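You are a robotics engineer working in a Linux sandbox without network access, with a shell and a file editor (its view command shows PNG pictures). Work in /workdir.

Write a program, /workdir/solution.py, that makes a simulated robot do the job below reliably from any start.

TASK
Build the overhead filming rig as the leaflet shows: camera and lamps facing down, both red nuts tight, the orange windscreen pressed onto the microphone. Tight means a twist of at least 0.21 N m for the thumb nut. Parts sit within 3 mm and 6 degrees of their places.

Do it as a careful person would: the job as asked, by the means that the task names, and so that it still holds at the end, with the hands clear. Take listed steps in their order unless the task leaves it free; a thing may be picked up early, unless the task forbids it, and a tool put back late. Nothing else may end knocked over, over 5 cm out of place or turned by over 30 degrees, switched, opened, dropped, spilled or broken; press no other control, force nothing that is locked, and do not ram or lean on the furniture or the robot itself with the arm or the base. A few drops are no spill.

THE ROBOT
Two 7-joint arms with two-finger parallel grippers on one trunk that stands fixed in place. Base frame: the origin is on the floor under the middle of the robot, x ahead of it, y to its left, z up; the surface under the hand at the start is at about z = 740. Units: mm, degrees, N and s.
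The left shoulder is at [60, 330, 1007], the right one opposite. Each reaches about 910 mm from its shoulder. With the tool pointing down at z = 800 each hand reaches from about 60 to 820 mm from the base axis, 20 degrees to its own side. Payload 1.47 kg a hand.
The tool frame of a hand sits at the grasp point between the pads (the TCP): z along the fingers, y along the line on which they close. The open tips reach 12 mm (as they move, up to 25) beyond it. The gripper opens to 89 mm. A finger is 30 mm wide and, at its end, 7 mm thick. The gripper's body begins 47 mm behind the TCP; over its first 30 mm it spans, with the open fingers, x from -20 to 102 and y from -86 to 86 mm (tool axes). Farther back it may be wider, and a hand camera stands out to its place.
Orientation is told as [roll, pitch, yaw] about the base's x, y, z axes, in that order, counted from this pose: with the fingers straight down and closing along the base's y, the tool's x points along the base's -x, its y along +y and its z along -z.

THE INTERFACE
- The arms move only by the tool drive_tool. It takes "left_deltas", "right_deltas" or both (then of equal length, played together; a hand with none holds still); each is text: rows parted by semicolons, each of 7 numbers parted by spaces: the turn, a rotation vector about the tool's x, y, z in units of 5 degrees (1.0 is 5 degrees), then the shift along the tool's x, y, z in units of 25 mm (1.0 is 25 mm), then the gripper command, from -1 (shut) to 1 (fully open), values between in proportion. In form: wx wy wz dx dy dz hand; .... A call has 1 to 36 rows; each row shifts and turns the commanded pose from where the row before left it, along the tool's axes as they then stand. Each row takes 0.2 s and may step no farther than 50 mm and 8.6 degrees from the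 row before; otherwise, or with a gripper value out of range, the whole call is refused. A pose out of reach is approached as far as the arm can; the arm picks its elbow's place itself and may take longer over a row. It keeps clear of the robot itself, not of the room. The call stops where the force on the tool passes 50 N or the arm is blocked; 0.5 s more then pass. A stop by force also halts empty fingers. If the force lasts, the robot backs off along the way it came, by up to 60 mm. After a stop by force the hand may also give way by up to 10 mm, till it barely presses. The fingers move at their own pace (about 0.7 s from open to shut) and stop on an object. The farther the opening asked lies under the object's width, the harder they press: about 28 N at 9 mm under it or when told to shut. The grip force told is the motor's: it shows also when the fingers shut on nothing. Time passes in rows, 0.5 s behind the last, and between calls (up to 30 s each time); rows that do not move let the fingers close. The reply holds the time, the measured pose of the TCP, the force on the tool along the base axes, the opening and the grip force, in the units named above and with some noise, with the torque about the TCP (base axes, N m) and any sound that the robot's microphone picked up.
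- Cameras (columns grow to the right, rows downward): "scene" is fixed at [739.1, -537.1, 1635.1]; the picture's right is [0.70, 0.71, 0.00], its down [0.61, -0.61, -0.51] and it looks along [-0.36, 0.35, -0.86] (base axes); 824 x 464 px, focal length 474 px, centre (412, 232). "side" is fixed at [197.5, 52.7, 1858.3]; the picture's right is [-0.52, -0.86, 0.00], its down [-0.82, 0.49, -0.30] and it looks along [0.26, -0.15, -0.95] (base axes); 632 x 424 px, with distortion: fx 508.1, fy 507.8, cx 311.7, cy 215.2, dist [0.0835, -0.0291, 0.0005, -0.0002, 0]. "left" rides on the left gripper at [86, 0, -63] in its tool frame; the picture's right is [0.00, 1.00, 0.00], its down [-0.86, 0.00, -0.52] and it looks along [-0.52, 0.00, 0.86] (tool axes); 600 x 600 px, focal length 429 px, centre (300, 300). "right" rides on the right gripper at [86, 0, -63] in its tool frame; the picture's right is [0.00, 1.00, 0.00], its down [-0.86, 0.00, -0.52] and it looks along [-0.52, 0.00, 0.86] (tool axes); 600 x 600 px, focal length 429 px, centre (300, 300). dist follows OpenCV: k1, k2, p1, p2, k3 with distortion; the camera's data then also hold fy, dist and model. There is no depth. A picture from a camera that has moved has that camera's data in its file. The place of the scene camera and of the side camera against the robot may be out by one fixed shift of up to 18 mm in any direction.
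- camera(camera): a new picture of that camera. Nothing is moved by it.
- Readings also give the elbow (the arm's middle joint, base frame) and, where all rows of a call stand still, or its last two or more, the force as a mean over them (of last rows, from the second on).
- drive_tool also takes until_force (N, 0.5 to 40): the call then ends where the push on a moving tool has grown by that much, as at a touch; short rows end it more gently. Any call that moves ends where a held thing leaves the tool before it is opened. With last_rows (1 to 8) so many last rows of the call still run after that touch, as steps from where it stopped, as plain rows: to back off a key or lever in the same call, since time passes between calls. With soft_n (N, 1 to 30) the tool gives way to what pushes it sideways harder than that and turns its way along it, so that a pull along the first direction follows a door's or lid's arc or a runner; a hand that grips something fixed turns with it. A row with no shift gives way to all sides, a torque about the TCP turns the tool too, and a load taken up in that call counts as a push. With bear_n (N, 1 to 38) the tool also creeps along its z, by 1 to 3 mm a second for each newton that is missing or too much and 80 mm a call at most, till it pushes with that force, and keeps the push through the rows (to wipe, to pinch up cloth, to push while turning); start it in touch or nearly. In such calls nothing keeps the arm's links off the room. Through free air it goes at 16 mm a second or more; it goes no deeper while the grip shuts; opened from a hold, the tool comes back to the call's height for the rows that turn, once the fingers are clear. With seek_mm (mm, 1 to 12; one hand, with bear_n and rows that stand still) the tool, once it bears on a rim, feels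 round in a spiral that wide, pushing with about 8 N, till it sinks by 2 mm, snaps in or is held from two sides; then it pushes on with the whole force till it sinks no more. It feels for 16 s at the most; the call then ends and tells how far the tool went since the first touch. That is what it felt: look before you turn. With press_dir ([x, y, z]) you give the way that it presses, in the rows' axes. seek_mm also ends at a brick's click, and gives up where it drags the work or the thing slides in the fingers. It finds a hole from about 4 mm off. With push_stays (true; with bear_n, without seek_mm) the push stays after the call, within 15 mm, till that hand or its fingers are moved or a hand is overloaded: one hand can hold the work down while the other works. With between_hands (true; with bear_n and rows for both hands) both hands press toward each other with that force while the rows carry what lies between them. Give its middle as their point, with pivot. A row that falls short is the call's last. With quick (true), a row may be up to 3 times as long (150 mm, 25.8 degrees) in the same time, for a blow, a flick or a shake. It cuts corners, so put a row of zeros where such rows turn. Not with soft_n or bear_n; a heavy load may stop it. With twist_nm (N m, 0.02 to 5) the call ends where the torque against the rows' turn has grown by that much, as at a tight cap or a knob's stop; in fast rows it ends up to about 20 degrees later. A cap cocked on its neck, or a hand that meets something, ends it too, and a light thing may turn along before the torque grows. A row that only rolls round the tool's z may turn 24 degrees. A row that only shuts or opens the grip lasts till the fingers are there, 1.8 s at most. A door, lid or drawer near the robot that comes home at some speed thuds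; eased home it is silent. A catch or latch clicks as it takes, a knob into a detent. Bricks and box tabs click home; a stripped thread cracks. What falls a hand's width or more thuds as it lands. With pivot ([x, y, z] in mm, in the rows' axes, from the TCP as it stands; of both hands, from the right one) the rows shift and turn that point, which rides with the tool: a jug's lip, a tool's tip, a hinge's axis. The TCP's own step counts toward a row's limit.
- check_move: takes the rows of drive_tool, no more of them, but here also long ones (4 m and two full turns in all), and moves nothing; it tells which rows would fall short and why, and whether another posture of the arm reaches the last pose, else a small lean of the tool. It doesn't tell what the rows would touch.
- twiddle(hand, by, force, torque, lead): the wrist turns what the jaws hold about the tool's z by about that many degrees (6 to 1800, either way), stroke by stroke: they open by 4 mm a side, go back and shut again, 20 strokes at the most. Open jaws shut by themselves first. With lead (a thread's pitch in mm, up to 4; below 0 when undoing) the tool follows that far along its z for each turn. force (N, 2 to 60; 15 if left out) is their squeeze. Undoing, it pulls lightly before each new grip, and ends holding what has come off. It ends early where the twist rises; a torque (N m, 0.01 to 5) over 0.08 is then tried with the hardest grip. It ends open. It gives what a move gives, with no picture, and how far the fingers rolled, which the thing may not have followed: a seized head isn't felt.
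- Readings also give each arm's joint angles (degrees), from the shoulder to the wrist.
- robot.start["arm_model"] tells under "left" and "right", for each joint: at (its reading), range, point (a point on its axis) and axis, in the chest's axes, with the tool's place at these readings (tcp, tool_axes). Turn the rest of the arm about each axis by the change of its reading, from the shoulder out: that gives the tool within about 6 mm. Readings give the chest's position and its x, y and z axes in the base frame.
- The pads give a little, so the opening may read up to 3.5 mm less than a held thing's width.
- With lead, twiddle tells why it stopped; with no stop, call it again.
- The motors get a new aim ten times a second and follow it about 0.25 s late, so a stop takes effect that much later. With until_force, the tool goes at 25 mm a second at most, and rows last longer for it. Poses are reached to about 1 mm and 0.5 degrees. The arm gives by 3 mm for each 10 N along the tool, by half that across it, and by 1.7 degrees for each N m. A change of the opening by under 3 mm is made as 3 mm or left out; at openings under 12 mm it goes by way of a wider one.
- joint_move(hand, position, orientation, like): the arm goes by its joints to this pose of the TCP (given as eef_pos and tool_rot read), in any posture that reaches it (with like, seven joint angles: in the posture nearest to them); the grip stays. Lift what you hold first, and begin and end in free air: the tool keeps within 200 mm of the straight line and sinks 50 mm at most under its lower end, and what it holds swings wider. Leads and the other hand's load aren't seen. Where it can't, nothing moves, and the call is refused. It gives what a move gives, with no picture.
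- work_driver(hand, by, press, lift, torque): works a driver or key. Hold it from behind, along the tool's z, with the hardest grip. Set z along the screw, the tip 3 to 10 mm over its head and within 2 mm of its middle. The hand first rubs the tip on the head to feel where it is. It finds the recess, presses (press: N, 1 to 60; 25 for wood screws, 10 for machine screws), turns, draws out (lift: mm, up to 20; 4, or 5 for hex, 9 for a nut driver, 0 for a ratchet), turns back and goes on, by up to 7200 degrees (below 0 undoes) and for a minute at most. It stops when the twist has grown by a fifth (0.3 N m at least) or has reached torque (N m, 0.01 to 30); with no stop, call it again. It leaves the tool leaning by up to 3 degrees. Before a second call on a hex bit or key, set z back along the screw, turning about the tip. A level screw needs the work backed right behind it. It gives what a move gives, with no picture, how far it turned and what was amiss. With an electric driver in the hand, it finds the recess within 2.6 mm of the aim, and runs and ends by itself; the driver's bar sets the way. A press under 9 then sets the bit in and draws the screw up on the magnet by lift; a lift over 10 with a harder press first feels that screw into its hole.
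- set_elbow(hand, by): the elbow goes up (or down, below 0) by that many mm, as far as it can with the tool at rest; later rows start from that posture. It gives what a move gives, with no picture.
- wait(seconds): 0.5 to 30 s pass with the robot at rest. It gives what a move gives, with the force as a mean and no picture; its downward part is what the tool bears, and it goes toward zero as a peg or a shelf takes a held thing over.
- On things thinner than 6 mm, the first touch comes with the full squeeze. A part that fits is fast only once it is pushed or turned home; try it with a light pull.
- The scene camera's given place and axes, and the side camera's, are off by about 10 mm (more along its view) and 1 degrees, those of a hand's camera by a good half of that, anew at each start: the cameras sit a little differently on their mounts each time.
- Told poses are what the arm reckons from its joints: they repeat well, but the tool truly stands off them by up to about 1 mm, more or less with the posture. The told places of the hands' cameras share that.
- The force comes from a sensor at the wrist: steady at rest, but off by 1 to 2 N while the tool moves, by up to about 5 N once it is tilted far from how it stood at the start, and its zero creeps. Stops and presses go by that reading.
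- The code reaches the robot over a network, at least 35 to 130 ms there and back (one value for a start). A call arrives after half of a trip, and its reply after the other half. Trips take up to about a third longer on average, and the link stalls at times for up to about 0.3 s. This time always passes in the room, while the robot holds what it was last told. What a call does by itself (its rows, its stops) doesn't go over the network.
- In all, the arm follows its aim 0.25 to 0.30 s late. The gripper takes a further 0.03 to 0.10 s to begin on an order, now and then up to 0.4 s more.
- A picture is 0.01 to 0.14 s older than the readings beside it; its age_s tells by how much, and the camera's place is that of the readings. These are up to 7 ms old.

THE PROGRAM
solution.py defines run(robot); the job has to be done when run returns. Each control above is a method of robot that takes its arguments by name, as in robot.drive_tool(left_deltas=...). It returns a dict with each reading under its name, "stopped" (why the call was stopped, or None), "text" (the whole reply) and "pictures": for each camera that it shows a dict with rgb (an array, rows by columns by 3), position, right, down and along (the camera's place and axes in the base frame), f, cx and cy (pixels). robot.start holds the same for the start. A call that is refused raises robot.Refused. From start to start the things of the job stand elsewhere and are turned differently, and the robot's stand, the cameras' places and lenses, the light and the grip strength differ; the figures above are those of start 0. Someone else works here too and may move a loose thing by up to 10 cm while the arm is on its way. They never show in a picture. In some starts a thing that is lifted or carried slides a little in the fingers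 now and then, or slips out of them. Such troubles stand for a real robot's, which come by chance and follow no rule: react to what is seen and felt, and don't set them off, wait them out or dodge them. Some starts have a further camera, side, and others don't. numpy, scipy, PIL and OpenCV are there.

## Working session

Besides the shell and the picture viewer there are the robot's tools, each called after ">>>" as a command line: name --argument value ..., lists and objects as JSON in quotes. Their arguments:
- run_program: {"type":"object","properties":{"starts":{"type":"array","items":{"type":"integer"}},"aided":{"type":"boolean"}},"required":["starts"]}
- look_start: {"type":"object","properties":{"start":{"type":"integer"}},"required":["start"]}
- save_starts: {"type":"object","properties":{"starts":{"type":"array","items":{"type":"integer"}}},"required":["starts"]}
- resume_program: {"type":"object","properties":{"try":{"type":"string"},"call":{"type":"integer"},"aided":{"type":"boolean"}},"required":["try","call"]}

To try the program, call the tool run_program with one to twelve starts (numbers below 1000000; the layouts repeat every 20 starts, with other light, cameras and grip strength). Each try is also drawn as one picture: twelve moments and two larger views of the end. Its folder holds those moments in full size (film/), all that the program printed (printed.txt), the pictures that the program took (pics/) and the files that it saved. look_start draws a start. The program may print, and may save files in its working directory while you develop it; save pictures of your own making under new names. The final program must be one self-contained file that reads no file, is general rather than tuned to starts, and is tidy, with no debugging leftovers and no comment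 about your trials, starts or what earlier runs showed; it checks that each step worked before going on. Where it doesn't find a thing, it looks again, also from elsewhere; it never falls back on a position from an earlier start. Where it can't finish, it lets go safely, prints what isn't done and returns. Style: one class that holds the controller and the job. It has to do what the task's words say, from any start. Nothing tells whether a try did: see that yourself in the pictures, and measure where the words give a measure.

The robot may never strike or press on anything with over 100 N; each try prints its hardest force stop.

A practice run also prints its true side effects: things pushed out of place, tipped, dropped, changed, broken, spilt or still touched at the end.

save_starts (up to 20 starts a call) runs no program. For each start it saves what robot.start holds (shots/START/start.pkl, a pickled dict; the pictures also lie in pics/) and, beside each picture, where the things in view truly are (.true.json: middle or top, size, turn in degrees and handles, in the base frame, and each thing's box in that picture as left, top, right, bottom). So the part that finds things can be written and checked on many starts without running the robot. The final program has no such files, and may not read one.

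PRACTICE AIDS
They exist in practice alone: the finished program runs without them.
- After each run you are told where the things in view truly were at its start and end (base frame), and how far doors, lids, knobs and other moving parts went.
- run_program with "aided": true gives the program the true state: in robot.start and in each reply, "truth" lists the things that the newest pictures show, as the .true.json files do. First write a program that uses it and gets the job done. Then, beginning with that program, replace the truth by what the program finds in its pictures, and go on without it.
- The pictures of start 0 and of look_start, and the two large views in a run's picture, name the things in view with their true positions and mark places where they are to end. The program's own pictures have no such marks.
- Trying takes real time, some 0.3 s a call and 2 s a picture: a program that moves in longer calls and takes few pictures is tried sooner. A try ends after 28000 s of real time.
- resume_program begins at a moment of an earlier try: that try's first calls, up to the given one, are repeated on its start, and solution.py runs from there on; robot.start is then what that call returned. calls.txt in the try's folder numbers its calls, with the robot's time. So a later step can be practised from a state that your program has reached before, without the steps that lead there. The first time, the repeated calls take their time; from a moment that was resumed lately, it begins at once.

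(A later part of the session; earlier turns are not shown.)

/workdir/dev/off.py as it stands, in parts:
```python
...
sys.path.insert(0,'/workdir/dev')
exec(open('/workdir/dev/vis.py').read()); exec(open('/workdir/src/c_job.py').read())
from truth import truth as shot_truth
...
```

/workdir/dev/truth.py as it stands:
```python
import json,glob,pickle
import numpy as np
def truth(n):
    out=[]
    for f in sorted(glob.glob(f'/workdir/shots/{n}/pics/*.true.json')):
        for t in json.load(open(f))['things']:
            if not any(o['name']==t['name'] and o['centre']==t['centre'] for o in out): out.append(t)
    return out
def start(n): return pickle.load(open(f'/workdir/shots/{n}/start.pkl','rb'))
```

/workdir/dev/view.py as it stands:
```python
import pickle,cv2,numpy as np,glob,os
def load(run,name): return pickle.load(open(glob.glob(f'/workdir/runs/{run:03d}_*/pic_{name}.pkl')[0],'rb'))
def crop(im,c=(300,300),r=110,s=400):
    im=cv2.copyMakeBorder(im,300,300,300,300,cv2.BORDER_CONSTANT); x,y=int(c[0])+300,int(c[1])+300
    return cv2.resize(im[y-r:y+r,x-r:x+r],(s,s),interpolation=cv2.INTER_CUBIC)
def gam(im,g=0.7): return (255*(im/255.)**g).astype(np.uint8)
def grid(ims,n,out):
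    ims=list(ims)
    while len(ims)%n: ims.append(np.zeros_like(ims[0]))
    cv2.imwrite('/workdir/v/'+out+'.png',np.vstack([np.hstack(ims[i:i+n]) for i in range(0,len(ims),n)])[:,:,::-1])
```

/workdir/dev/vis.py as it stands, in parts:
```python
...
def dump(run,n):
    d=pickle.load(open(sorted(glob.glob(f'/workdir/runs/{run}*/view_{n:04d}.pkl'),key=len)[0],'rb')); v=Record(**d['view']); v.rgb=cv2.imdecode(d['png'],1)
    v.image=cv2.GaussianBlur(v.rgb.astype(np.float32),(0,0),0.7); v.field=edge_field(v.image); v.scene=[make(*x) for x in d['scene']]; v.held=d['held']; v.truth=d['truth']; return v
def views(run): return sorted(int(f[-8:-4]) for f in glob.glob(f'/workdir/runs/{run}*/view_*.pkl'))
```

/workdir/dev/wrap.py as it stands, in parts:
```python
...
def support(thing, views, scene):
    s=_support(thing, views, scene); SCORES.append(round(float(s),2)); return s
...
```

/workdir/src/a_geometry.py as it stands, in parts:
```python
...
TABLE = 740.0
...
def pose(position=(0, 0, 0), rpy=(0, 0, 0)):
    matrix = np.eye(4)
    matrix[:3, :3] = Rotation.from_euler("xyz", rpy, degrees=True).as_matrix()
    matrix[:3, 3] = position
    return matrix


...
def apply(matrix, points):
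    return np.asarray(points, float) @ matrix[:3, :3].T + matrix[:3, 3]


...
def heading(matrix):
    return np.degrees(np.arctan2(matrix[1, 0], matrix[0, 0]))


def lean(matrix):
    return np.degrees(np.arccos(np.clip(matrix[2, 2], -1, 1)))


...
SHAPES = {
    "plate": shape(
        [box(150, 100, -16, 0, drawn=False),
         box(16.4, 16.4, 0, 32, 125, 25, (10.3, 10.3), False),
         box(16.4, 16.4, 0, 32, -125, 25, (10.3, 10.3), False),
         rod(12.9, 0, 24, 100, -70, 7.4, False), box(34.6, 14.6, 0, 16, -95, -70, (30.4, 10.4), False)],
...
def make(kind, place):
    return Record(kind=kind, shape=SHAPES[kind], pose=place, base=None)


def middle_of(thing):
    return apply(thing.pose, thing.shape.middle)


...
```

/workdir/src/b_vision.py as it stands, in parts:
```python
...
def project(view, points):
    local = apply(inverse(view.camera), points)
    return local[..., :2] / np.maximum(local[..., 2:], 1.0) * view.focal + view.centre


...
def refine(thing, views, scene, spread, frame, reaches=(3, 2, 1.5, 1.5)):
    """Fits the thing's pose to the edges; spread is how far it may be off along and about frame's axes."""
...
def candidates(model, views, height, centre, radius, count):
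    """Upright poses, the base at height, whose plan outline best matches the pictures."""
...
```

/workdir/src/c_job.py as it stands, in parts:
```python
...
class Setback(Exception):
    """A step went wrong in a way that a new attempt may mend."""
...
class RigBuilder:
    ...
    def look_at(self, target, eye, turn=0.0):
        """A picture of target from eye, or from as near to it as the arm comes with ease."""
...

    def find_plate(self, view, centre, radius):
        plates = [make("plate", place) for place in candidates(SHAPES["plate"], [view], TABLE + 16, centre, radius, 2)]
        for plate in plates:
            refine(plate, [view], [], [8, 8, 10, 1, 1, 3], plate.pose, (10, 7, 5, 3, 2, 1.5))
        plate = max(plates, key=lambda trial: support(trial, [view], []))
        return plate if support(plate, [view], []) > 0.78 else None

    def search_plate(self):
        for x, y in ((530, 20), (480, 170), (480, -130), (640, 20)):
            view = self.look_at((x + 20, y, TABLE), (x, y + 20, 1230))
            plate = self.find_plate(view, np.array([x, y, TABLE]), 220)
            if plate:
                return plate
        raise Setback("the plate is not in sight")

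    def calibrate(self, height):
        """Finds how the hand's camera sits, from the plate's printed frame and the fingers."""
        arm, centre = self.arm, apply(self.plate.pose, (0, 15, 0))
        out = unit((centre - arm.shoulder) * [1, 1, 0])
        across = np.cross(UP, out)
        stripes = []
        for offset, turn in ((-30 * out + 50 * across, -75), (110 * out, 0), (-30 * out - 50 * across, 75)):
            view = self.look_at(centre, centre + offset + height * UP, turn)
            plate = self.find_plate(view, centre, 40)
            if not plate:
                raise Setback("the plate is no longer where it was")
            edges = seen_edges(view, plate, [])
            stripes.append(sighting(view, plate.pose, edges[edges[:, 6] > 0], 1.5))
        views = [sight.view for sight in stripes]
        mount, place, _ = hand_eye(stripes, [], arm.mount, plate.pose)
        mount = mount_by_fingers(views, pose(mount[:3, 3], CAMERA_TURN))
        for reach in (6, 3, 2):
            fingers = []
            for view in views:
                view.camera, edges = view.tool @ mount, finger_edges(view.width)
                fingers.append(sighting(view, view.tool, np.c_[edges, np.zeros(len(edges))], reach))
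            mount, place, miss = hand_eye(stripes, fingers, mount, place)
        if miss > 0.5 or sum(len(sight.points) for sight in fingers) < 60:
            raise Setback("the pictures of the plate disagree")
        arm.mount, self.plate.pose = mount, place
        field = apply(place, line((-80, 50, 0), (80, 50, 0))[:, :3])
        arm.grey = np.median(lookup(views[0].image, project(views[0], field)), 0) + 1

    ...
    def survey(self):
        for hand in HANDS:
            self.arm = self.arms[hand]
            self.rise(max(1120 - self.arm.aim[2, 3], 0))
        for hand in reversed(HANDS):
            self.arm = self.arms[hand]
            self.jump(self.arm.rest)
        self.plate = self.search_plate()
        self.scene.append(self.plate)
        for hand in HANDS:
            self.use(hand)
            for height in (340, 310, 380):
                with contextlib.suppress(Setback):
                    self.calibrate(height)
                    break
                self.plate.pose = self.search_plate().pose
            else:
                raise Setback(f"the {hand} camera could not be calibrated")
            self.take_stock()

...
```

```bash
cd /workdir; cat > dev/t20.py <<'E'
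exec(open('/workdir/dev/vis.py').read())
def find_plate(view,centre,radius):
    plates=[make('plate',place) for rise in (-16,0,16) for place in candidates(SHAPES['plate'],[view],TABLE+16+rise,centre,radius,1)]
    for p in plates: refine(p,[view],[],[10,10,15,1.5,1.5,3],p.pose,(10,7,5,5,3,2,1.5))
    return max(((round(support(p,[view],[]),2),p.pose[:3,3],round(lean(p.pose),1)) for p in plates),key=lambda e:e[0])
c=np.array([543,-77,756.])
for n in (7,10,16,22):
    v=dump('028_start26',n); t=time.time(); print(n,find_plate(v,c,50),round(time.time()-t,1))
r=np.random.default_rng(0)
for run in ('028_start20','028_start21','028_start22','028_start23','028_start28','028_start31'):
    V=views(run); out=[]
    for n in V[1:4]:
        v=dump(run,n); c=apply(dump(run,V[5]).scene[0].pose,(0,15,0)); cam=v.camera
        for k in range(5):
            v.camera=cam@pose(r.normal(0,1,3)*[6,6,10],r.normal(0,.6,3)); out.append(find_plate(v,c,50)[0])
    print(run,*out)
E
OMP_NUM_THREADS=1 python3 dev/t20.py
```

```text
7 (np.float64(0.97), array([545.5 , -99.19, 734.42]), np.float64(0.6)) 0.7
10 (np.float64(0.94), array([537.94, -98.48, 733.82]), np.float64(0.5)) 0.7
16 (np.float64(0.92), array([538.16, -98.79, 733.81]), np.float64(0.5)) 0.7
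22 (np.float64(0.97), array([537.67, -97.87, 733.76]), np.float64(0.5)) 0.7
028_start20 0.95 0.95 0.95 0.95 0.95 0.97 0.97 0.97 0.97 0.97 0.97 0.97 0.97 0.97 0.97
028_start21 0.96 0.97 0.97 0.97 0.97 0.96 0.96 0.96 0.96 0.96 0.95 0.95 0.95 0.95 0.95
028_start22 0.97 0.97 0.97 0.97 0.97 0.97 0.97 0.97 0.97 0.97 0.97 0.96 0.97 0.97 0.97
028_start23 0.96 0.96 0.96 0.96 0.96 0.97 0.97 0.97 0.97 0.97 0.96 0.96 0.96 0.96 0.96
028_start28 0.97 0.97 0.96 0.96 0.97 0.97 0.97 0.96 0.97 0.97 0.97 0.97 0.97 0.97 0.96
028_start31 0.97 0.97 0.97 0.97 0.97 0.97 0.97 0.97 0.97 0.97 0.97 0.96 0.97 0.97 0.97
```

```bash
cd /workdir; python3 - <<'E'
p='src/c_job.py'; s=open(p).read()
old=s[s.index("    def find_plate("):s.index("    def calibrate(")]
new='''    def find_plate(self, view, centre, radius):
        """The plate as it shows in a picture, even through a camera that sits well off its given place."""
        plates = [make("plate", place) for rise in (0, 16, 32)
                  for place in candidates(SHAPES["plate"], [view], TABLE + rise, centre, radius, 1)]
        for plate in plates:
            refine(plate, [view], [], [10, 10, 15, 1.5, 1.5, 3], plate.pose, (10, 7, 5, 5, 3, 2, 1.5))
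        plate = max(plates, key=lambda trial: support(trial, [view], self.scene[1:]))
        return plate if support(plate, [view], self.scene[1:]) > 0.75 else None

    def search_plate(self):
        for x, y in ((530, 20), (480, 170), (480, -130), (640, 20)):
            view = self.look_at((x + 20, y, TABLE), (x, y + 20, 1230))
            plate = self.find_plate(view, np.array([x, y, TABLE]), 220)
            if plate:
                return pose((*plate.pose[:2, 3], TABLE + 16), (0, 0, heading(plate.pose)))
        raise Setback("the plate is not in sight")

'''
s=s.replace(old,new)
s=s.replace("""        plate = max(plates, key=lambda trial: support(trial, [view], self.scene[1:]))
        return plate if support(plate, [view], self.scene[1:]) > 0.75 else None""","""        plate = max(plates, key=lambda trial: support(trial, [view], []))
        return plate if support(plate, [view], []) > 0.7 else None""")
s=s.replace("self.plate = self.search_plate()\n","self.plate = make(\"plate\", self.search_plate())\n")
s=s.replace("self.search_plate().pose","self.search_plate()")
s=s.replace("self.find_plate(view, centre, 40)","self.find_plate(view, centre, 50)")
open(p,'w').write(s)
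E
for s in 20 21 23 24; do echo "=== $s"; dev/ls 028_start$s 170 | grep -E '^(TOSS|LIES|EXAM|RIGHT|SETBACK|REFUSED|DROP|Trace|==)' | grep -v '^DROP' | grep -vE 'checkpoint [0-9]+ toss'; done
```

```text
=== 20
TOSS microphone [403.3  99.  882.5]
SETBACK the microphone slipped in the fingers
LIES microphone last seen [382.7  72.1 839.2] [([420.0, 124.0, 784.0], 0)]
EXAM 90 microphone [450.  -49.  755.9] False [0.1]  7s
EXAM 106 microphone [396.  182.  743.9] False [0.11]  8s
EXAM 121 microphone [411.  128.  743.9] True [0.76, 0.53] vs truth [0.1 0.3 0.4] tilt 0/0 9s
== checkpoint 145 microphone
== checkpoint 171 recorder
== checkpoint 199 windscreen
== checkpoint 225 post
== checkpoint 250 post
== checkpoint 276 bridge
TOSS nut [ 579.5  -44.3 1039.4]
SETBACK the nut slipped in the fingers
LIES nut last seen [ 579.2  -44.2 1007.6] [([295.0, 210.0, 752.0], 0), ([712.0, -87.0, 754.0], 90)]
EXAM 313 nut [578.1 -45.1 924. ] False []  7s
EXAM 337 nut [696. -88. 740.] False []  6s
EXAM 361 nut [696. -85. 740.] False []  5s
EXAM 386 nut [693. -88. 740.] False []  6s
EXAM 412 nut [696. -88. 740.] False []  6s
EXAM 428 nut [516.   56.  756.3] False []  6s
EXAM 452 nut [306.  194.  743.9] False []  6s
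EXAM 465 nut [288.  230.  743.9] False []  6s
EXAM 481 nut [693. -85. 740.] False []  6s
EXAM 506 nut [696. -79. 740.] False []  6s
EXAM 507 nut [ 870. -568.  740.] False []  1s
EXAM 508 nut [ 882. -493.  740.] False []  1s
EXAM 552 nut [297.  233.  743.9] False []  6s
EXAM 567 nut [288.  194.  743.9] False []  31s
=== 21
TOSS microphone [558.3 351.4 922.5]
SETBACK the microphone slipped in the fingers
LIES microphone last seen [569.  334.7 873.4] [([559.0, 351.0, 784.0], 0)]
EXAM 89 microphone [537. 140. 756.] False [0.07]  8s
EXAM 103 microphone [525.  395.  744.2] True [0.63, 0.42] vs truth [-1.1 -0.2 -1. ] tilt 0/0 9s
== checkpoint 128 microphone
== checkpoint 154 recorder
SETBACK the windscreen is no longer where it was
LIES windscreen last seen [506.9 415.1 759.9] [([583.0, 398.0, 761.0], 0)]
EXAM 185 windscreen [579.  404.  744.2] True [0.63, 0.63] vs truth [-1.2  0.3 -1.5] tilt 0/0 7s
TOSS windscreen [579.8 406.2 952.9]
SETBACK the windscreen slipped in the fingers
LIES windscreen last seen [577.2 406.1 978.9] [([590.0, 403.0, 761.0], 0)]
EXAM 231 windscreen [594.  395.  744.2] True [0.61, 0.6] vs truth [-1.2 -0.5 -1.4] tilt 0/0 8s
== checkpoint 258 windscreen
== checkpoint 283 post
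TOSS post [509.8 207.2 971.2]
SETBACK the post slipped in the fingers
LIES post last seen [477.5 184.9 908.5] [([532.0, 227.0, 829.0], 0), ([661.0, 121.0, 845.0], 0)]
EXAM 329 post [537.  134.  755.6] False [0.17, 0.18]  27s
EXAM 342 post [543. 227. 740.] False [0.25]  28s
EXAM 355 post [489. 290. 740.] False [0.05]  27s
EXAM 378 post [534.  134.  755.6] False [0.21]  25s
EXAM 391 post [345. 200. 740.] False [0.26]  24s
EXAM 404 post [348. 158. 740.] False [0.13]  28s
EXAM 424 post [342. 386. 740.] False [0.33]  25s
EXAM 437 post [540.  140.  755.6] True [0.62, 0.49] vs truth [-0.3  0.4 -0.7] tilt 0/0 28s
== checkpoint 462 post
TOSS bridge [513.3 535.3 837.8]
SETBACK the bridge slipped in the fingers
LIES bridge last seen [534.6 495.8 836.8] [([493.0, 563.0, 762.0], 6)]
== checkpoint 519 bridge
TOSS nut [518.6 314.3 862.7]
SETBACK the nut slipped in the fingers
LIES nut last seen [535.6 305.7 855.6] [([423.0, 418.0, 752.0], 0), ([505.0, 353.0, 752.0], 180)]
EXAM 565 nut [507.  347.  744.2] True [0.6, 0.6] vs truth [-1.1  0.2 -0.5] tilt 179/180 8s
RIGHT nut l w29/41 g1.3 -21>68 lean 179>90 at [577.5 505.4 758.6] 4s
REFUSED joint_move it found no way there; nothing moved
EXAM 603 nut [579.3 497.3 744.2] True [0.57, 0.57] vs truth [-0.3 -0.3 -0.6] tilt 91/90 7s
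== checkpoint 668 nut
RIGHT nut l w29/41 g1.5 -38>52 lean 91>0 at [ 510. -226.  742.] 3s
EXAM 707 nut [ 510.8 -226.3  742. ] True [0.78, 0.78] vs truth [-0.7 -0.3  1. ] tilt 0/0 8s
== checkpoint 785 nut
== checkpoint 811 diffuser
TOSS diffuser [ 447.3  116.2 1068.4]
SETBACK the diffuser slipped in the fingers
LIES diffuser last seen [ 457.6  129.8 1011.9] [([607.0, 127.0, 920.0], 0), ([435.0, 292.0, 752.0], 180)]
EXAM 848 diffuser [467.8 141.9 908. ] False []  2s
EXAM 872 diffuser [426. 284. 740.] True [0.68, 0.58] vs truth [-1.1  0.2 -0.4] tilt 179/180 6s
RIGHT diffuser l w34/46 g1.6 -37>52 lean 179>90 at [ 512.2 -213.6  762.8] 3s
EXAM 911 diffuser [ 510.4 -225.5  742. ] True [0.73, 0.72] vs truth [ 0.  -0.3  0.2] tilt 73/74 7s
== checkpoint 936 diffuser
TOSS lamp [637.1 -41.6 894.8]
SETBACK the lamp slipped in the fingers
LIES lamp last seen [619.3  -3.4 934.2] [([652.0, -84.0, 764.0], 0), ([651.0, -159.0, 764.0], 0)]
EXAM 983 lamp [537.  128.  755.5] False [0.1, 0.07]  8s
EXAM 997 lamp [654. -70. 742.] True [0.6, 0.56] vs truth [-0.3 -0.2 -1.4] tilt 0/0 9s
== checkpoint 1023 lamp
TOSS lamp [ 440.6   76.7 1121.2]
SETBACK the lamp slipped in the fingers
LIES lamp last seen [ 418.3   86.3 1118.1] [([607.0, 127.0, 937.0], 0), ([518.0, 135.0, 776.0], 180)]
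EXAM 1071 lamp [516.  137.  756.2] False [0.19, 0.27]  7s
EXAM 1086 lamp [348. 137. 740.] False [0.1]  7s
EXAM 1103 lamp [348. 179. 740.] False [0.14]  17s
EXAM 1128 lamp [519.  128.  756.2] False [0.29]  7s
EXAM 1145 lamp [342. 197. 740.] False [0.09]  8s
EXAM 1163 lamp [348. 149. 740.] False [0.14]  18s
EXAM 1190 lamp [516.  140.  756.2] False [0.21, 0.23]  7s
EXAM 1204 lamp [342. -37. 740.] False [0.1]  8s
EXAM 1218 lamp [ 342. -175.  740.] False [0.13]  7s
EXAM 1243 lamp [510.  143.  756.2] False [0.18, 0.17]  7s
EXAM 1259 lamp [642. 212. 740.] False [0.12]  7s
EXAM 1273 lamp [549.  134.  756.2] False [0.24, 0.25]  7s
EXAM 1298 lamp [513.  131.  756.2] False [0.37]  6s
EXAM 1312 lamp [342. 386. 740.] False [0.14]  8s
EXAM 1325 lamp [342. 503. 740.] False [0.11, 0.09]  8s
EXAM 1351 lamp [534.  125.  756.2] False []  5s
EXAM 1366 lamp [645. -31. 740.] False [0.07, 0.05]  8s
EXAM 1381 lamp [ 633. -289.  740.] False [0.09]  7s
EXAM 1405 lamp [654.  389.  744.2] False [0.09]  8s
EXAM 1419 lamp [549. 308. 740.] False [0.16]  7s
EXAM 1433 lamp [672.  323.  744.2] False [0.26]  7s
EXAM 1457 lamp [ 447. -619.  740.] False []  6s
EXAM 1470 lamp [ 342. -184.  740.] False [0.12]  8s
EXAM 1483 lamp [ 342. -334.  740.] False [0.14]  8s
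EXAM 1506 lamp [ 777. -589.  740.] False []  6s
EXAM 1519 lamp [ 579. -589.  740.] False [0.09]  7s
EXAM 1532 lamp [ 690. -586.  740.] False []  6s
=== 23
== checkpoint 70 microphone
SETBACK the recorder slipped in the fingers
LIES recorder last seen [724.6 173.8 826.5] [([714.0, 204.0, 750.0], 90)]
EXAM 102 recorder [725.9 148.3 756.6] False [0.31]  19s
EXAM 125 recorder [723. 215. 740.] True [0.6, 0.44] vs truth [ 0.   0.4 -0.2] tilt 91/90 20s
RIGHT recorder l w59/71 g0.8 -31>60 lean 91>0 at [ 504.  -337.   743.8] 2s
EXAM 165 recorder [ 504.7 -337.8  743.8] True [0.65, 0.63] vs truth [ 0.3 -0.4  0.1] tilt 0/0 19s
== checkpoint 207 recorder
== checkpoint 235 windscreen
== checkpoint 261 post
== checkpoint 287 post
== checkpoint 313 bridge
SETBACK the nut is no longer where it was
LIES nut last seen [317.3 281.8 753.2] [([318.0, 350.0, 752.0], 0), ([395.0, 295.0, 752.0], 0)]
EXAM 343 nut [399.  284.  744.4] True [0.73, 0.73] vs truth [0.5 0.  0.6] tilt 0/0 8s
== checkpoint 465 nut
== checkpoint 545 nut
TOSS diffuser [672.5 -27.  988.3]
SETBACK the diffuser slipped in the fingers
LIES diffuser last seen [682.1 -13.7 967. ] [([644.0, -227.0, 752.0], 180), ([451.0, -281.0, 756.0], 0)]
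EXAM 592 diffuser [636.   44.  757.2] False []  6s
EXAM 605 diffuser [ 651. -226.  740.] True [0.71, 0.66] vs truth [-0.2 -0.5  0.9] tilt 180/180 8s
RIGHT diffuser r w34/46 g1.3 52>-38 lean 180>90 at [ 410.7 -356.9  764.5] 3s
EXAM 643 diffuser [ 417.1 -346.4  743.8] True [0.82, 0.78] vs truth [ 0.3 -0.2  0.1] tilt 74/74 8s
== checkpoint 668 diffuser
TOSS diffuser [ 557.1   47.9 1048.2]
SETBACK the diffuser slipped in the fingers
LIES diffuser last seen [566.2  45.9 963.7] [([564.0, 48.0, 929.0], 20), ([705.0, 53.0, 920.0], 0)]
EXAM 704 diffuser [564.4  46.  907.8] False []  2s
EXAM 727 diffuser [552.   50.  923.9] False [0.29]  7s
EXAM 741 diffuser [ 552. -136.  740.] False [0.07]  7s
EXAM 756 diffuser [450. 215. 740.] False [0.12]  8s
EXAM 783 diffuser [636.   56.  756.6] False []  23s
EXAM 796 diffuser [564.   56.  923.9] False [0.29]  6s
EXAM 811 diffuser [648. 185. 740.] False []  7s
EXAM 834 diffuser [555.   50.  923.9] False [0.29]  8s
EXAM 847 diffuser [246. 125. 740.] False [0.08]  6s
EXAM 861 diffuser [630.   53.  756.6] False []  5s
EXAM 886 diffuser [636.   44.  756.6] False []  5s
EXAM 899 diffuser [ 585.  -163.   743.8] False [0.08]  6s
EXAM 912 diffuser [ 543. -160.  740.] False [0.14]  6s
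EXAM 936 diffuser [630.   44.  756.6] False []  4s
EXAM 950 diffuser [207.  44. 740.] False [0.12]  6s
EXAM 965 diffuser [ 543. -160.  740.] False [0.1]  6s
EXAM 989 diffuser [645. 200. 740.] False []  5s
EXAM 1002 diffuser [555.  311.  744.4] False [0.17]  6s
EXAM 1015 diffuser [552.  383.  744.4] False [0.15]  8s
EXAM 1035 diffuser [177. 455. 740.] False [0.13]  5s
EXAM 1048 diffuser [237. 275. 740.] False [0.15]  6s
EXAM 1059 diffuser [246. 467. 740.] False [0.15]  5s
EXAM 1084 diffuser [ 537. -412.  740.] False [0.11]  6s
EXAM 1097 diffuser [ 579. -421.  740.] False [0.13]  7s
EXAM 1110 diffuser [ 570.  -304.   743.8] False [0.1]  6s
EXAM 1133 diffuser [ 204. -460.  740.] False [0.15]  6s
EXAM 1146 diffuser [ 366.  -373.   743.8] False [0.17]  8s
EXAM 1159 diffuser [ 450. -421.  740.] False [0.1]  7s
=== 24
== checkpoint 70 microphone
TOSS recorder [ 472.2 -292.4  869.8]
SETBACK the recorder slipped in the fingers
LIES recorder last seen [ 457.9 -259.7  845.9] [([489.0, -312.0, 774.0], 90)]
EXAM 116 recorder [ 504.  -298.   744.2] True [0.58, 0.47] vs truth [0.5 0.1 0.3] tilt 90/90 19s
RIGHT recorder r w20/32 g0.7 -37>52 lean 90>0 at [399. 272. 744.] 4s
EXAM 157 recorder [399.7 272.  744. ] True [0.65, 0.54] vs truth [ 0.1 -0.   0.2] tilt 0/0 18s
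== checkpoint 184 recorder
== checkpoint 210 windscreen
== checkpoint 235 post
TOSS post [547.2 191.7 940.7]
SETBACK the post slipped in the fingers
LIES post last seen [526.1 153.5 882.4] [([563.0, 201.0, 833.0], 6), ([578.0, -70.0, 845.0], 0)]
EXAM 279 post [555. 200. 744.] False [0.22]  28s
EXAM 292 post [612. 119. 740.] False [0.34]  27s
EXAM 305 post [471. 131. 744.] False [0.23]  28s
EXAM 328 post [474. 134. 744.] False [0.22]  28s
EXAM 341 post [348. 188. 744.] False [0.32]  25s
EXAM 354 post [456.  -40.  756.2] False [0.11]  24s
EXAM 377 post [612. 119. 740.] False [0.21]  29s
EXAM 390 post [570. 200. 744.] False [0.21]  27s
EXAM 403 post [480. 284. 744.] False [0.16]  28s
EXAM 426 post [480. 284. 744.] False [0.17]  24s
EXAM 439 post [495.  326.  764.1] False [0.18]  25s
EXAM 449 post [369. 293. 744.] False [0.33]  22s
EXAM 472 post [477. 284. 744.] False [0.32]  25s
EXAM 485 post [501.  326.  764.1] False [0.24]  22s
EXAM 498 post [567. 113. 740.] False [0.2]  23s
EXAM 523 post [456.  -46.  756.2] False [0.11]  19s
EXAM 536 post [ 573.  -247.   744.2] False [0.32]  23s
EXAM 549 post [ 243. -115.  740.] False [0.3]  23s
EXAM 573 post [462.  -55.  756.2] False [0.12]  23s
EXAM 586 post [ 573.  -250.   744.2] False [0.2]  25s
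EXAM 600 post [615. 113. 740.] False [0.36]  19s
REFUSED joint_move it found no way there; nothing moved
EXAM 624 post [ 204. -457.  740.] False [0.2]  20s
EXAM 637 post [ 357.  -436.   744.2] False [0.29]  18s
REFUSED joint_move it found no way there; nothing moved
EXAM 650 post [ 165. -448.  740.] False [0.24]  18s
EXAM 674 post [ 579.  -250.   744.2] False [0.21]  18s
EXAM 687 post [ 537. -475.  740.] False [0.03]  20s
EXAM 700 post [ 567.  -370.   744.2] False [0.13]  19s
```

```bash
cd /workdir; dev/cl 028_start23 71 95 200; dev/lg 028_start23 | grep -n "50 N\|force passed\|blocked" | cut -c1-260
```

```text
 #71 l drive1 p[531.9,140.6,890.6] [0.3,0.2,-177.7] e[-0.5 0.1 -0.1] F[0.2,0.4,0.1] T[-0.05,0.02,0.01] w72.1
 #72 l joint p[504.8,-347.9,838.2] [0.0,44.0,90.3] e[0.6 0.1 0.6] F[-0.7,2.4,-0.1] T[-0.28,-0.05,0.03] w72.1
 #74 picture
track recorder True [0.58,0.75] [ 504.1 -355.4 744.4] [0.6 0.6 0.3] moved [-0.1 1.3 -0.8] [ 0.6 0.6 -0.1] vs truth [0.4 0.4 0.4] tilt 1/0
 #75 l drive1 p[505.3,-347.5,828.1] [0.6,43.5,90.8] e[ 0.7 -0.4 1.2] F[-0.6,2.0,0.6] T[-0.18,-0.05,0.03] w72.1
 #76 l drive6 {'until_force': 8} p[505.5,-346.6,797.9] [0.7,43.4,90.8] e[0.9 0.5 0. ] F[-1.0,2.1,-0.1] T[-0.25,-0.09,0.08] w72.1
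 #77 l drive3 {'until_force': 10} p[503.9,-347.5,798.1] [0.7,43.4,90.8] e[-0.7 -0.4 0.2] F[-0.6,2.0,0.3] T[-0.21,-0.03,0.03] w72.1
 #78 l drive3 {'until_force': 10} p[504.8,-347.0,794.6] [1.4,43.3,91.2] e[ 0.2 0.1 -0.3] F[-0.8,2.2,0.2] T[-0.23,-0.06,0.05] w72.1
 #79 l drive3 {'until_force': 10} p[504.4,-347.0,792.5] [0.7,43.4,90.8] e[-0.2 0.1 0.6] F[-0.8,2.1,0.0] T[-0.23,-0.06,0.06] w72.1
 #80 l drive1 p[504.4,-347.0,792.5] [0.7,43.4,90.8] e[-0.2 0.1 0.6] F[-0.9,2.0,0.0] T[-0.22,-0.07,0.06] w60.0
 #81 l drive4 p[504.6,-347.1,832.8] [0.7,43.4,90.7] e[0. 0. 0.9] F[-0.6,1.9,-0.8] T[-0.2,-0.04,0.02] w60.0
 #83 picture
hold recorder 0.57 0.71 d[ 0. -0.1 -2.2] r[ 0.3 -0. 0.1] vs truth [ 0.5 0.1 -1.2] tilt 1/0
 #84 l joint p[425.8,-273.7,1085.6] [-13.9,34.9,63.2] e[ 0.4 -0. 0. ] F[-0.4,1.8,-1.3] T[-0.26,-0.03,0.02] w60.0
 #85 l joint p[724.7,182.9,849.7] [0.3,44.7,92.6] e[ 0.1 0.6 -0.4] F[-0.7,2.4,-0.4] T[-0.29,-0.05,0.01] w0.0 stopped : the held thing left the tool; the commanded pose is now the measured one
DROP the recorder slipped in the fingers held for 8.3 s
SETBACK the recorder slipped in the fingers
 #86 l wait {'seconds': 1.0} p[724.9,182.5,850.2] [0.2,44.7,92.5] e[ 299.5 456.2 -235.4] F[-0.7,2.0,-0.2] T[-0.25,-0.05,0.03] w0.0
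 #87 l drive1 p[724.9,182.6,850.2] [0.2,44.7,92.5] e[0. 0.1 0. ] F[-0.6,2.1,-0.4] T[-0.28,-0.04,0.02] w12.1
 #88 l drive4 {'until_force': 15} p[724.3,183.0,895.0] [0.2,44.7,92.5] e[-0.6 0.4 -0.2] F[-0.8,2.2,-0.2] T[-0.26,-0.05,0.04] w12.1
LIES recorder last seen [724.6 173.8 826.5] [([714.0,204.0,750.0],90)]
 #90 l drive1 p[724.4,183.0,895.1] [0.2,44.7,92.5] e[-0.5 0.4 -0.1] F[-0.6,2.3,-0.1] T[-0.25,-0.04,0.02] w88.4
 #91 l joint p[730.2,164.5,887.1] [7.8,7.8,172.0] e[ 0.5 -0.1 0.2] F[-0.4,0.8,-0.1] T[-0.12,-0.06,-0.01] w88.4
 #93 picture
 #94 l joint p[698.2,232.7,886.0] [38.2,18.4,-164.3] e[-0.4 -0.1 -0.3] F[-0.9,1.9,-0.3] T[-0.23,-0.1,-0.08] w88.4
1018:  #1056 t1788.5 l joint  p[207.2, 553.8, 855.5] [18.4, -27.0, -94.3] e[6.7 0.8 6.5] F[-0.9, 2.0, 0.2] T[-0.23, -0.09, -0.06] w88.7 J[-74, -11, 0, 150, 25, 66, 0] the left wrist leant on something, up to 24 N stops so far: 1, the hardest at 50 N stopped (l
1019:  #1057 t1791.0 l joint  p[328.1, 387.3, 853.3] [-19.3, -32.3, 160.2] e[-0.1 -0.6 -0.1] F[0.6, -0.1, 1.0] T[-0.05, -0.02, 0.08] w88.7 J[6, -6, 1, 146, -26, 70, -1] the left wrist leant on something, up to 9 N stops so far: 1, the hardest at 50 N
1022:  #1060 t1797.7 l joint  p[369.3, 400.4, 1120.4] [-0.2, -0.1, 180.0] e[-0.7  0.4  0.4] F[-1.0, 0.3, 0.8] T[-0.03, -0.14, 0.02] w88.7 J[-12, -29, 0, 119, 0, 90, -12] stops so far: 1, the hardest at 50 N
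1023:  #1061 t1798.5 r drive1  p[370.0, -400.1, 1120.3] [0.1, 0.1, 179.9] e[ 0.  -0.1  0.3] F[0.7, 0.4, -0.1] T[-0.03, 0.15, -0.02] w88.4 J[-12, -29, 0, 119, 0, 90, -12] stops so far: 1, the hardest at 50 N
1024:  #1062 t1800.5 r joint  p[560.5, -376.2, 1105.6] [-1.2, 37.6, 174.2] e[0.7 0.9 0.3] F[0.8, 0.4, 0.1] T[-0.04, 0.16, -0.03] w88.4 J[-6, -21, 1, 131, 2, 32, -2] stops so far: 1, the hardest at 50 N
1026:  #1065 t1803.2 r joint  p[642.4, -443.3, 1109.5] [-7.7, 31.4, 164.5] e[ 0.1 -0.6 -0.1] F[1.2, 0.8, -0.1] T[-0.09, 0.21, -0.05] w88.4 J[-8, 0, -4, 106, 9, 42, -4] stops so far: 1, the hardest at 50 N
1028:  #1068 t1806.0 r joint  p[762.6, -325.5, 1113.5] [8.8, 26.1, -173.9] e[ 0.5  0.  -0.8] F[1.0, 0.8, 0.1] T[-0.07, 0.2, -0.06] w88.4 J[2, 26, 0, 67, -8, 59, 0] stops so far: 1, the hardest at 50 N
1030:  #1071 t1809.1 r drive1  p[762.6, -325.2, 1114.4] [8.9, 26.0, -173.5] e[0.5 0.3 0.1] F[1.0, 0.9, 0.1] T[-0.09, 0.21, -0.07] w88.4 J[2, 26, 0, 67, -8, 59, 0] stops so far: 1, the hardest at 50 N
1031:  #1072 t1811.5 r joint  p[588.1, -408.7, 939.3] [3.0, -5.2, 175.0] e[ 0.4 -0.1  0. ] F[1.2, 0.6, 0.2] T[-0.06, 0.23, -0.02] w88.4 J[-4, 17, -2, 98, -2, 69, -1] stops so far: 1, the hardest at 50 N
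1032:  #1073 t1813.2 r joint  p[587.1, -408.6, 889.3] [3.0, -5.2, 175.0] e[-0.6 -0.   0. ] F[1.2, 0.6, 0.3] T[-0.05, 0.21, -0.03] w88.4 J[-4, 20, -2, 103, -2, 61, -1] stops so far: 1, the hardest at 50 N
1034:  #1076 t1817.0 r joint  p[496.9, -334.0, 868.9] [39.0, 20.2, -153.7] e[-0.3  0.5 -0.2] F[1.1, 0.6, 0.2] T[-0.03, 0.21, -0.12] w88.4 J[8, -5, 0, 149, -82, 31, 60] stops so far: 1, the hardest at 50 N
1036:  #1079 t1821.0 r joint  p[537.4, -431.2, 870.4] [-9.1, 8.6, 161.6] e[ 0.4 -0.1 -0. ] F[1.3, 0.7, 0.2] T[-0.08, 0.24, -0.01] w88.4 J[-15, 5, 0, 130, 14, 35, -7] stops so far: 1, the hardest at 50 N
1038:  #1082 t1824.0 r joint  p[501.3, -479.3, 877.0] [-32.5, 9.3, 138.1] e[-0.3  0.   0.2] F[1.0, 1.0, 0.0] T[-0.12, 0.19, 0.01] w88.4 J[-24, 0, -3, 138, 54, 36, -31] stops so far: 1, the hardest at 50 N
1041:  #1085 t1831.4 r drive1  p[501.4, -479.2, 877.0] [-32.4, 9.3, 138.2] e[-0.2  0.1  0.2] F[0.9, 1.1, 0.1] T[-0.13, 0.19, 0.0] w88.4 J[-24, 0, -3, 138, 54, 36, -31] stops so far: 1, the hardest at 50 N
1042:  #1086 t1833.5 r joint  p[606.9, -414.3, 879.8] [4.0, 1.5, 174.8] e[ 0.9  0.4 -0. ] F[1.1, 0.3, 0.3] T[-0.02, 0.22, -0.04] w88.4 J[-5, 19, -1, 106, -4, 52, 0] stops so far: 1, the hardest at 50 N
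1044:  #1089 t1837.1 r joint  p[538.8, -342.1, 868.7] [39.5, 21.2, -155.1] e[-0.2  0.3  0.4] F[1.0, 0.4, 0.3] T[0.02, 0.2, -0.1] w88.4 J[5, 1, 0, 141, -83, 30, 61] stops so far: 1, the hardest at 50 N
1046:  #1092 t1841.2 r joint  p[579.0, -439.9, 870.6] [-9.0, 8.6, 161.5] e[-0.1 -0.   0.2] F[0.7, 0.5, -0.3] T[-0.05, 0.15, -0.01] w88.4 J[-16, 12, 2, 120, 12, 37, -6] stops so far: 1, the hardest at 50 N
1048:  #1095 t1844.2 r joint  p[542.8, -488.9, 876.9] [-32.7, 9.8, 139.1] e[-0.5 -0.   0.5] F[1.3, 0.6, 0.3] T[-0.07, 0.25, 0.05] w88.4 J[-29, 7, 3, 130, 53, 36, -30] stops so far: 1, the hardest at 50 N
1051:  #1098 t1852.5 r drive1  p[543.0, -488.6, 876.7] [-32.6, 9.8, 139.2] e[-0.3  0.3  0.3] F[1.5, 0.6, 0.2] T[-0.07, 0.26, 0.05] w88.4 J[-29, 7, 3, 130, 53, 36, -30] stops so far: 1, the hardest at 50 N
1052:  #1099 t1854.5 r joint  p[620.7, -306.2, 893.0] [-1.4, -5.1, -178.7] e[ 0.1 -0.  -0.1] F[1.1, 0.7, -0.5] T[-0.08, 0.23, -0.01] w88.4 J[1, 25, 1, 95, 1, 65, 0] stops so far: 1, the hardest at 50 N
1054:  #1102 t1857.2 r joint  p[574.1, -208.5, 942.0] [24.2, 6.1, -148.8] e[-0.3 -0.1 -0.5] F[1.5, 0.4, 0.0] T[-0.04, 0.27, -0.11] w88.4 J[17, 6, 3, 118, -31, 49, 10] stops so far: 1, the hardest at 50 N
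1056:  #1105 t1859.9 r joint  p[571.6, -299.9, 872.6] [2.0, 9.8, -174.5] e[ 0.1 -0.3  0.4] F[0.9, 0.6, 0.0] T[-0.07, 0.19, -0.04] w88.4 J[4, 9, 0, 125, -2, 35, 0] stops so far: 1, the hardest at 50 N
1058:  #1108 t1863.6 r joint  p[530.7, -379.0, 875.3] [-37.7, 16.4, 148.7] e[-0.2 -0.   0.5] F[0.7, 0.5, 0.5] T[-0.06, 0.17, 0.05] w88.4 J[-11, 0, -2, 140, 71, 33, -49] stops so far: 1, the hardest at 50 N
1061:  #1111 t1871.2 r drive1  p[530.8, -378.8, 875.2] [-37.7, 16.4, 148.7] e[-0.1  0.2  0.4] F[0.6, 0.5, 0.5] T[-0.07, 0.17, 0.05] w88.4 J[-11, 0, -2, 140, 71, 33, -49] stops so far: 1, the hardest at 50 N
1062:  #1112 t1873.5 r joint  p[424.2, -401.8, 1123.8] [-1.7, 15.8, 167.7] e[-0.   0.1  0.2] F[0.6, 0.9, -0.3] T[-0.1, 0.13, -0.05] w88.4 J[-11, -32, 0, 126, 1, 71, 0] stops so far: 1, the hardest at 50 N
1064:  #1115 t1875.9 r joint  p[432.5, -463.6, 1119.6] [-6.9, 19.4, 155.7] e[-0.2 -0.5 -0.4] F[1.0, 0.3, -0.1] T[-0.03, 0.2, -0.02] w88.4 J[-22, -31, 0, 127, 6, 64, -1] stops so far: 1, the hardest at 50 N
1066:  #1118 t1879.4 r joint  p[482.0, -326.9, 1114.9] [8.9, 25.9, -172.7] e[-0.1 -0.7  0.5] F[0.9, 0.3, -0.1] T[-0.02, 0.19, -0.03] w88.4 J[3, -31, 0, 131, -8, 53, 2] stops so far: 1, the hardest at 50 N
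1068:  #1121 t1883.7 r drive1  p[481.8, -325.7, 1114.7] [8.9, 25.9, -172.7] e[-0.3  0.5  0.3] F[1.1, 0.2, 0.1] T[-0.01, 0.22, -0.04] w88.4 J[3, -31, 0, 131, -8, 53, 2] stops so far: 1, the hardest at 50 N
1069:  #1122 t1885.2 r joint  p[304.0, -465.4, 903.9] [8.4, -14.2, 162.0] e[-0.4  0.1 -0.3] F[1.1, 0.3, 0.6] T[-0.02, 0.15, -0.01] w88.4 J[-22, -22, 0, 148, -10, 67, 0] stops so far: 1, the hardest at 50 N
1071:  #1125 t1888.1 r joint  p[327.3, -359.3, 887.5] [16.4, -27.3, -161.2] e[ 0.2  0.3 -0. ] F[0.7, 0.5, -0.1] T[-0.03, 0.14, -0.05] w88.4 J[9, -13, 1, 145, -20, 73, -2] stops so far: 1, the hardest at 50 N
1073:  #1128 t1892.3 r joint  p[111.2, -608.0, 918.3] [-16.6, -22.2, 78.8] e[-0.2 -0.1 -0.1] F[1.0, 0.6, -0.3] T[-0.06, 0.19, 0.03] w88.4 J[-91, -18, -2, 143, 18, 75, 2] stops so far: 1, the hardest at 50 N
1075:  #1131 t1895.1 r joint  p[208.6, -559.6, 902.8] [-10.7, -14.0, 110.6] e[ 0.3  0.6 -0.6] F[0.6, 0.2, 0.2] T[-0.03, 0.15, 0.03] w88.4 J[-66, -23, 0, 149, 12, 67, -1] stops so far: 1, the hardest at 50 N
1078:  #1134 t1902.2 r drive1  p[208.3, -559.9, 902.8] [-10.7, -14.0, 110.5] e[-0.   0.3 -0.6] F[0.7, 0.5, 0.3] T[-0.06, 0.16, 0.03] w88.4 J[-66, -23, 0, 149, 12, 67, -1] stops so far: 1, the hardest at 50 N
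1079:  #1135 t1905.2 r joint  p[416.2, -371.5, 893.0] [2.2, -5.0, 176.0] e[-0.5 -0.8 -0.1] F[0.9, 0.6, -0.3] T[-0.08, 0.19, -0.02] w88.4 J[-5, -11, 0, 141, -2, 55, 0] stops so far: 1, the hardest at 50 N
1081:  #1138 t1908.7 r joint  p[390.7, -276.5, 901.7] [24.0, -7.4, -147.5] e[-0.4  0.1  0.2] F[1.2, 0.6, 0.3] T[-0.02, 0.22, -0.12] w88.4 J[22, -19, 0, 149, -29, 56, 7] stops so far: 1, the hardest at 50 N
1083:  #1141 t1911.7 r joint  p[377.7, -391.2, 828.9] [-9.7, -15.0, 158.3] e[ 0.9 -0.4 -0.2] F[0.7, 0.8, 0.1] T[-0.11, 0.13, 0.04] w88.4 J[-13, -3, -3, 144, 13, 53, -3] stops so far: 1, the hardest at 50 N
1085:  #1144 t1914.2 r joint  p[370.4, -464.5, 899.1] [-22.9, -6.6, 135.0] e[0.2 0.1 0.1] F[1.0, 0.7, 0.5] T[-0.1, 0.21, 0.02] w88.4 J[-35, -18, -1, 148, 28, 55, -7] stops so far: 1, the hardest at 50 N
1088:  #1147 t1923.1 r drive1  p[370.4, -464.3, 898.9] [-22.8, -6.6, 135.1] e[ 0.2  0.3 -0.1] F[0.9, 0.6, 0.3] T[-0.08, 0.19, 0.03] w88.4 J[-35, -18, -1, 148, 28, 55, -7] stops so far: 1, the hardest at 50 N
1089:  #1148 t1924.9 r joint  p[501.1, -416.4, 889.6] [4.2, -5.0, 173.3] e[ 0.3 -0.1  0.4] F[0.9, 0.6, 0.3] T[-0.06, 0.19, -0.04] w88.4 J[-13, 5, 4, 123, -5, 56, 0] stops so far: 1, the hardest at 50 N
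1091:  #1151 t1927.9 r joint  p[450.3, -336.4, 884.9] [31.3, 4.0, -155.9] e[-0.1 -0.2  0.2] F[1.0, 0.3, 0.4] T[0.02, 0.21, -0.1] w88.4 J[9, -12, 1, 150, -47, 41, 23] stops so far: 1, the hardest at 50 N
1093:  #1154 t1931.3 r joint  p[449.0, -449.5, 872.9] [-12.7, 7.3, 153.2] e[ 0.6 -0.5 -0. ] F[0.8, 0.3, 0.1] T[-0.03, 0.18, 0.0] w88.4 J[-19, -8, -1, 145, 20, 35, -11] stops so far: 1, the hardest at 50 N
1095:  #1157 t1934.0 r joint  p[417.0, -485.6, 878.8] [-29.9, 6.8, 133.6] e[ 0.  -0.3 -0.3] F[1.2, 0.8, 0.1] T[-0.1, 0.21, 0.02] w88.4 J[-32, -13, -1, 151, 47, 38, -26] stops so far: 1, the hardest at 50 N
1098:  #1160 t1942.8 r wait {'seconds': 1.0} p[417.1, -485.6, 878.8] [-29.7, 6.8, 133.8] e[ 0.1 -0.3 -0.3] F[1.0, 1.0, 0.1] T[-0.12, 0.19, 0.0] w88.4 J[-32, -13, -1, 151, 47, 38, -26] stops so far: 1, the hardest at 50 N
1099:  #1161 t1944.7 r joint  p[369.7, -400.1, 1120.1] [0.0, 0.1, 180.0] e[-0.3 -0.1  0.1] F[1.1, 0.7, 0.0] T[-0.09, 0.23, -0.04] w88.4 J[-12, -30, 0, 119, 0, 90, -12] stops so far: 1, the hardest at 50 N
```

```bash
cd /workdir; f(){ dev/ls 028_start$1 150 | grep -E '^(TOSS|LIES|EXAM|RIGHT|SETBACK|REFUSED|Trace|==|PLAN|spot bridge|track (post|bridge|lamp|batt))' | grep -vE 'checkpoint [0-9]+ toss' | awk -v a="$2" '/^== checkpoint/{if($3==a)p=1} p' | uniq | head -$3; echo; }; for s in 22 27 28 29 31 32 33; do echo "== $s: $(dev/ls 028_start$s | grep '^== ' | awk '{printf "%s:%s ",$3,$4}')"; done
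```

```text
== 22: 79:microphone 105:recorder 175:windscreen 201:post 227:post 245:toss 
== 27: 62:toss 190:microphone 216:recorder 234:toss 372:windscreen 397:post 415:toss 558:post 576:toss 616:bridge 634:toss 735:nut 753:toss 845:nut 872:diffuser 898:diffuser 924:lamp 942:toss 
== 28: 70:microphone 96:recorder 114:toss 211:windscreen 236:post 255:toss 
== 29: 70:microphone 96:recorder 114:toss 168:windscreen 193:post 210:toss 
== 31: 70:microphone 87:toss 140:recorder 166:windscreen 184:toss 266:post 291:post 317:bridge 415:nut 433:toss 
== 32: 62:toss 207:microphone 233:recorder 251:toss 307:windscreen 332:post 349:toss 546:post 564:toss 606:bridge 670:nut 689:toss 869:nut 887:toss 984:diffuser 1001:toss 1054:diffuser 1080:lamp 1098:toss 1317:lamp 1334:toss 1389:camera 1407:toss 
== 33: 79:microphone 105:recorder 122:toss 175:windscreen 193:toss 323:post 348:post 366:toss 
```

```bash
cd /workdir; f(){ echo "=== $1"; dev/ls 028_start$1 150 | grep -E '^(TOSS|LIES|EXAM|RIGHT|SETBACK|REFUSED|Trace|==|PLAN|spot bridge|track (post|bridge|lamp|batt))' | awk -v a="$2" '/^== checkpoint/{if($3==a)p=1} p' | uniq | head -$3; }; f 22 245 9; f 27 942 7; f 28 255 7; f 29 210 22; f 31 433 6; f 32 1407 6; f 33 366 6; dev/lg 028_start29 | grep -m1 "hardest" | cut -c1-330
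```

```text
=== 22
== checkpoint 245 toss
SETBACK the bridge slipped in the fingers
LIES bridge last seen [ 574.4  229.4 1014. ] [([618.0, 298.0, 758.0], 162)]
spot bridge [0.58, 0.6, 0.57] ['[618.8 297.9 758.6] [-17.5  -3.7 166.9]'] 1.1s
PLAN bridge ('left', 'w', 69, 'tilt', 23) 0.3s
track bridge True [0.43, 0.36] [618.8 297.7 758.9] [ 17.2   4.  -13.1] moved [-0.  -0.2  0.3] [-0.3  0.3 -0.1] vs truth [ 0.8 -2.9  9.1] tilt 18/162
SETBACK the fingers missed the bridge
LIES bridge last seen [618.8 295.1 767.1] [([609.0, 295.0, 757.0], 163)]
spot bridge [0.53, 0.55, 0.52] ['[609.3 294.2 756.6] [-11.   -2.7 170.2]'] 1.1s
=== 27
== checkpoint 942 toss
SETBACK the lamp slipped in the fingers
LIES lamp last seen [473.1 -21.8 980.8] [([476.0, 119.0, 937.0], 0), ([850.0, 170.0, 760.0], 90)]
EXAM 960 lamp [471.9 -21.  916.4] False [0.1, 0.08]  9s
EXAM 984 lamp [474.   47.  756.2] False [0.15]  6s
EXAM 998 lamp [243. -49. 740.] False [0.07]  7s
EXAM 1011 lamp [243.  47. 740.] False [0.09]  7s
=== 28
== checkpoint 255 toss
SETBACK the post slipped in the fingers
LIES post last seen [ 615.1 -173.8  979. ] [([691.0, -119.0, 770.0], 90), ([660.0, 51.0, 845.0], 0)]
EXAM 285 post [651.  -76.  755.7] True [0.79, 0.59] vs truth [-1.8 -0.8 -0.5] tilt 90/90 26s
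PLAN post None 0.2s
SETBACK no hand can take the post where it lies
PLAN post None 0.2s
=== 29
== checkpoint 210 toss
SETBACK the post slipped in the fingers
LIES post last seen [511.3 241.5 904.1] [([525.0, 301.0, 833.0], 0), ([472.0, -105.0, 845.0], 0)]
EXAM 238 post [471.   26.  755.9] False [0.1]  26s
EXAM 252 post [537.  338.  744.2] False [0.38, 0.38]  24s
EXAM 265 post [471.  377.  744.2] False [0.16]  28s
EXAM 288 post [468.   23.  755.9] False [0.1]  27s
EXAM 301 post [444.  212.  744.2] False [0.08]  28s
EXAM 314 post [315.  215.  744.2] False [0.24]  28s
EXAM 332 post [198. 464. 740.] True [0.44, 0.44] vs truth [-336.5  -20.3  -83. ] tilt 90/0 23s
PLAN post None 0.2s
RIGHT post r w20/32 g0.8 -8>-8 lean 90>90 at [ 539.6 -379.4  753.9] 7s
track post False [0.06, 0.31] [188.5 369.7 749.9] [ -89.    86.7 -179. ] moved [0. 0. 0.] [ 0. -0.  0.] vs truth [-336.5  -20.3  -83. ] tilt 90/0
SETBACK the post is no longer where it was
LIES post last seen [188.5 280.7 750. ] [([525.0, 301.0, 833.0], 0), ([472.0, -105.0, 845.0], 0)]
EXAM 363 post [195. 272. 740.] False [0.27]  28s
EXAM 373 post [174. 452. 740.] False [0.31]  25s
EXAM 386 post [186. 380. 740.] False [0.29]  28s
EXAM 406 post [198. 464. 740.] True [0.46, 0.46] vs truth [-336.4   43.9  -82.8] tilt 90/0 22s
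PLAN post None 0.2s
RIGHT post r w20/32 g0.8 -3>-0 lean 90>90 at [381.8 -52.2 765.8] 7s
REFUSED joint_move it found no way there; nothing moved
=== 31
== checkpoint 433 toss
SETBACK the nut slipped in the fingers
LIES nut last seen [524.5 291.8 927. ] [([344.0, 340.0, 758.0], 90), ([554.0, -62.0, 932.0], 0)]
EXAM 461 nut [354. 335. 744.] False [0.26]  8s
EXAM 474 nut [318. 353. 740.] False [0.32]  7s
EXAM 497 nut [351. 341. 744.] False [0.25]  8s
=== 32
== checkpoint 1407 toss
SETBACK the battery slipped in the fingers
LIES battery last seen [ 554.7  -70.2 1118.5] [([577.0, -42.0, 771.0], 180)]
EXAM 1433 battery [570.  -58.  755.8] True [0.7, 0.54] vs truth [-0.3  0.1 -0.9] tilt 179/180 14s
PLAN battery None 0.3s
RIGHT battery r w33/45 g0.9 -29>60 lean 179>90 at [543.4 293.2 751. ] 3s
=== 33
== checkpoint 366 toss
SETBACK the bridge slipped in the fingers
LIES bridge last seen [457.9  21.5 971.8] [([457.0, 21.0, 942.0], 0)]
spot bridge [0.14, 0.16, 0.18] [] 1.0s
spot bridge [0.16, 0.31, 0.2, 0.18, 0.18, 0.19] [] 2.1s
spot bridge [0.27, 0.35, 0.42, 0.17, 0.19, 0.13] [] 1.8s
  #332 t606.1 l joint  p[205.2, 580.7, 968.7] [8.6, -5.5, -109.1] e[-86.4 301.5  20.8] F[0.2, -0.4, 0.4] T[0.06, 0.03, 0.0] w88.7 J[-65, -32, 0, 145, 9, 71, 1] stops so far: 1, the hardest at 50 N stopped (left hand): the force on the tool passed its limit at 50 N (the readings are from after the stop); the commanded pose is now
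```

```bash
cd /workdir; cat > dev/exam.py <<'E'
exec(open('/workdir/dev/vis.py').read())
def exam(run,n):
    e=Record(**pickle.load(open(glob.glob(f'/workdir/runs/{run}/exam_{n:04d}.pkl')[0],'rb')))
    e.views=[dump(run,k) for k in views(run) if e.first<k<=e.last]
    e.scene=e.views[0].scene if e.views else []
    T=[t for v in e.views for t in v.truth if t['name'].endswith(e.kind) and not any(s.kind==e.kind and np.linalg.norm(middle_of(s)-t['centre'])<8 for s in e.scene)]
    e.T=T[0] if T else None
    return e
if __name__=='__main__':
    rows=[]
    for a in sys.argv[1:]:
        run,n=a.split(':'); e=exam('028_start'+run if len(run)<3 else run,int(n)); c=e.T['centre'] if e.T else e.spot
        r=130 if e.kind=='post' else 70
        ims=[crop(gam(v.rgb),np.round(project(v,np.array(c))),r,330) for v in e.views]; ims+=[np.zeros((330,330,3),np.uint8)]*(4-len(ims)); rows.append(np.hstack(ims))
    cv2.imwrite('/workdir/v/o.png',np.vstack(rows)[...,::-1])
E
python3 dev/exam.py 20:337 31:461 23:727 21:1071
```

```text
(no output)
```

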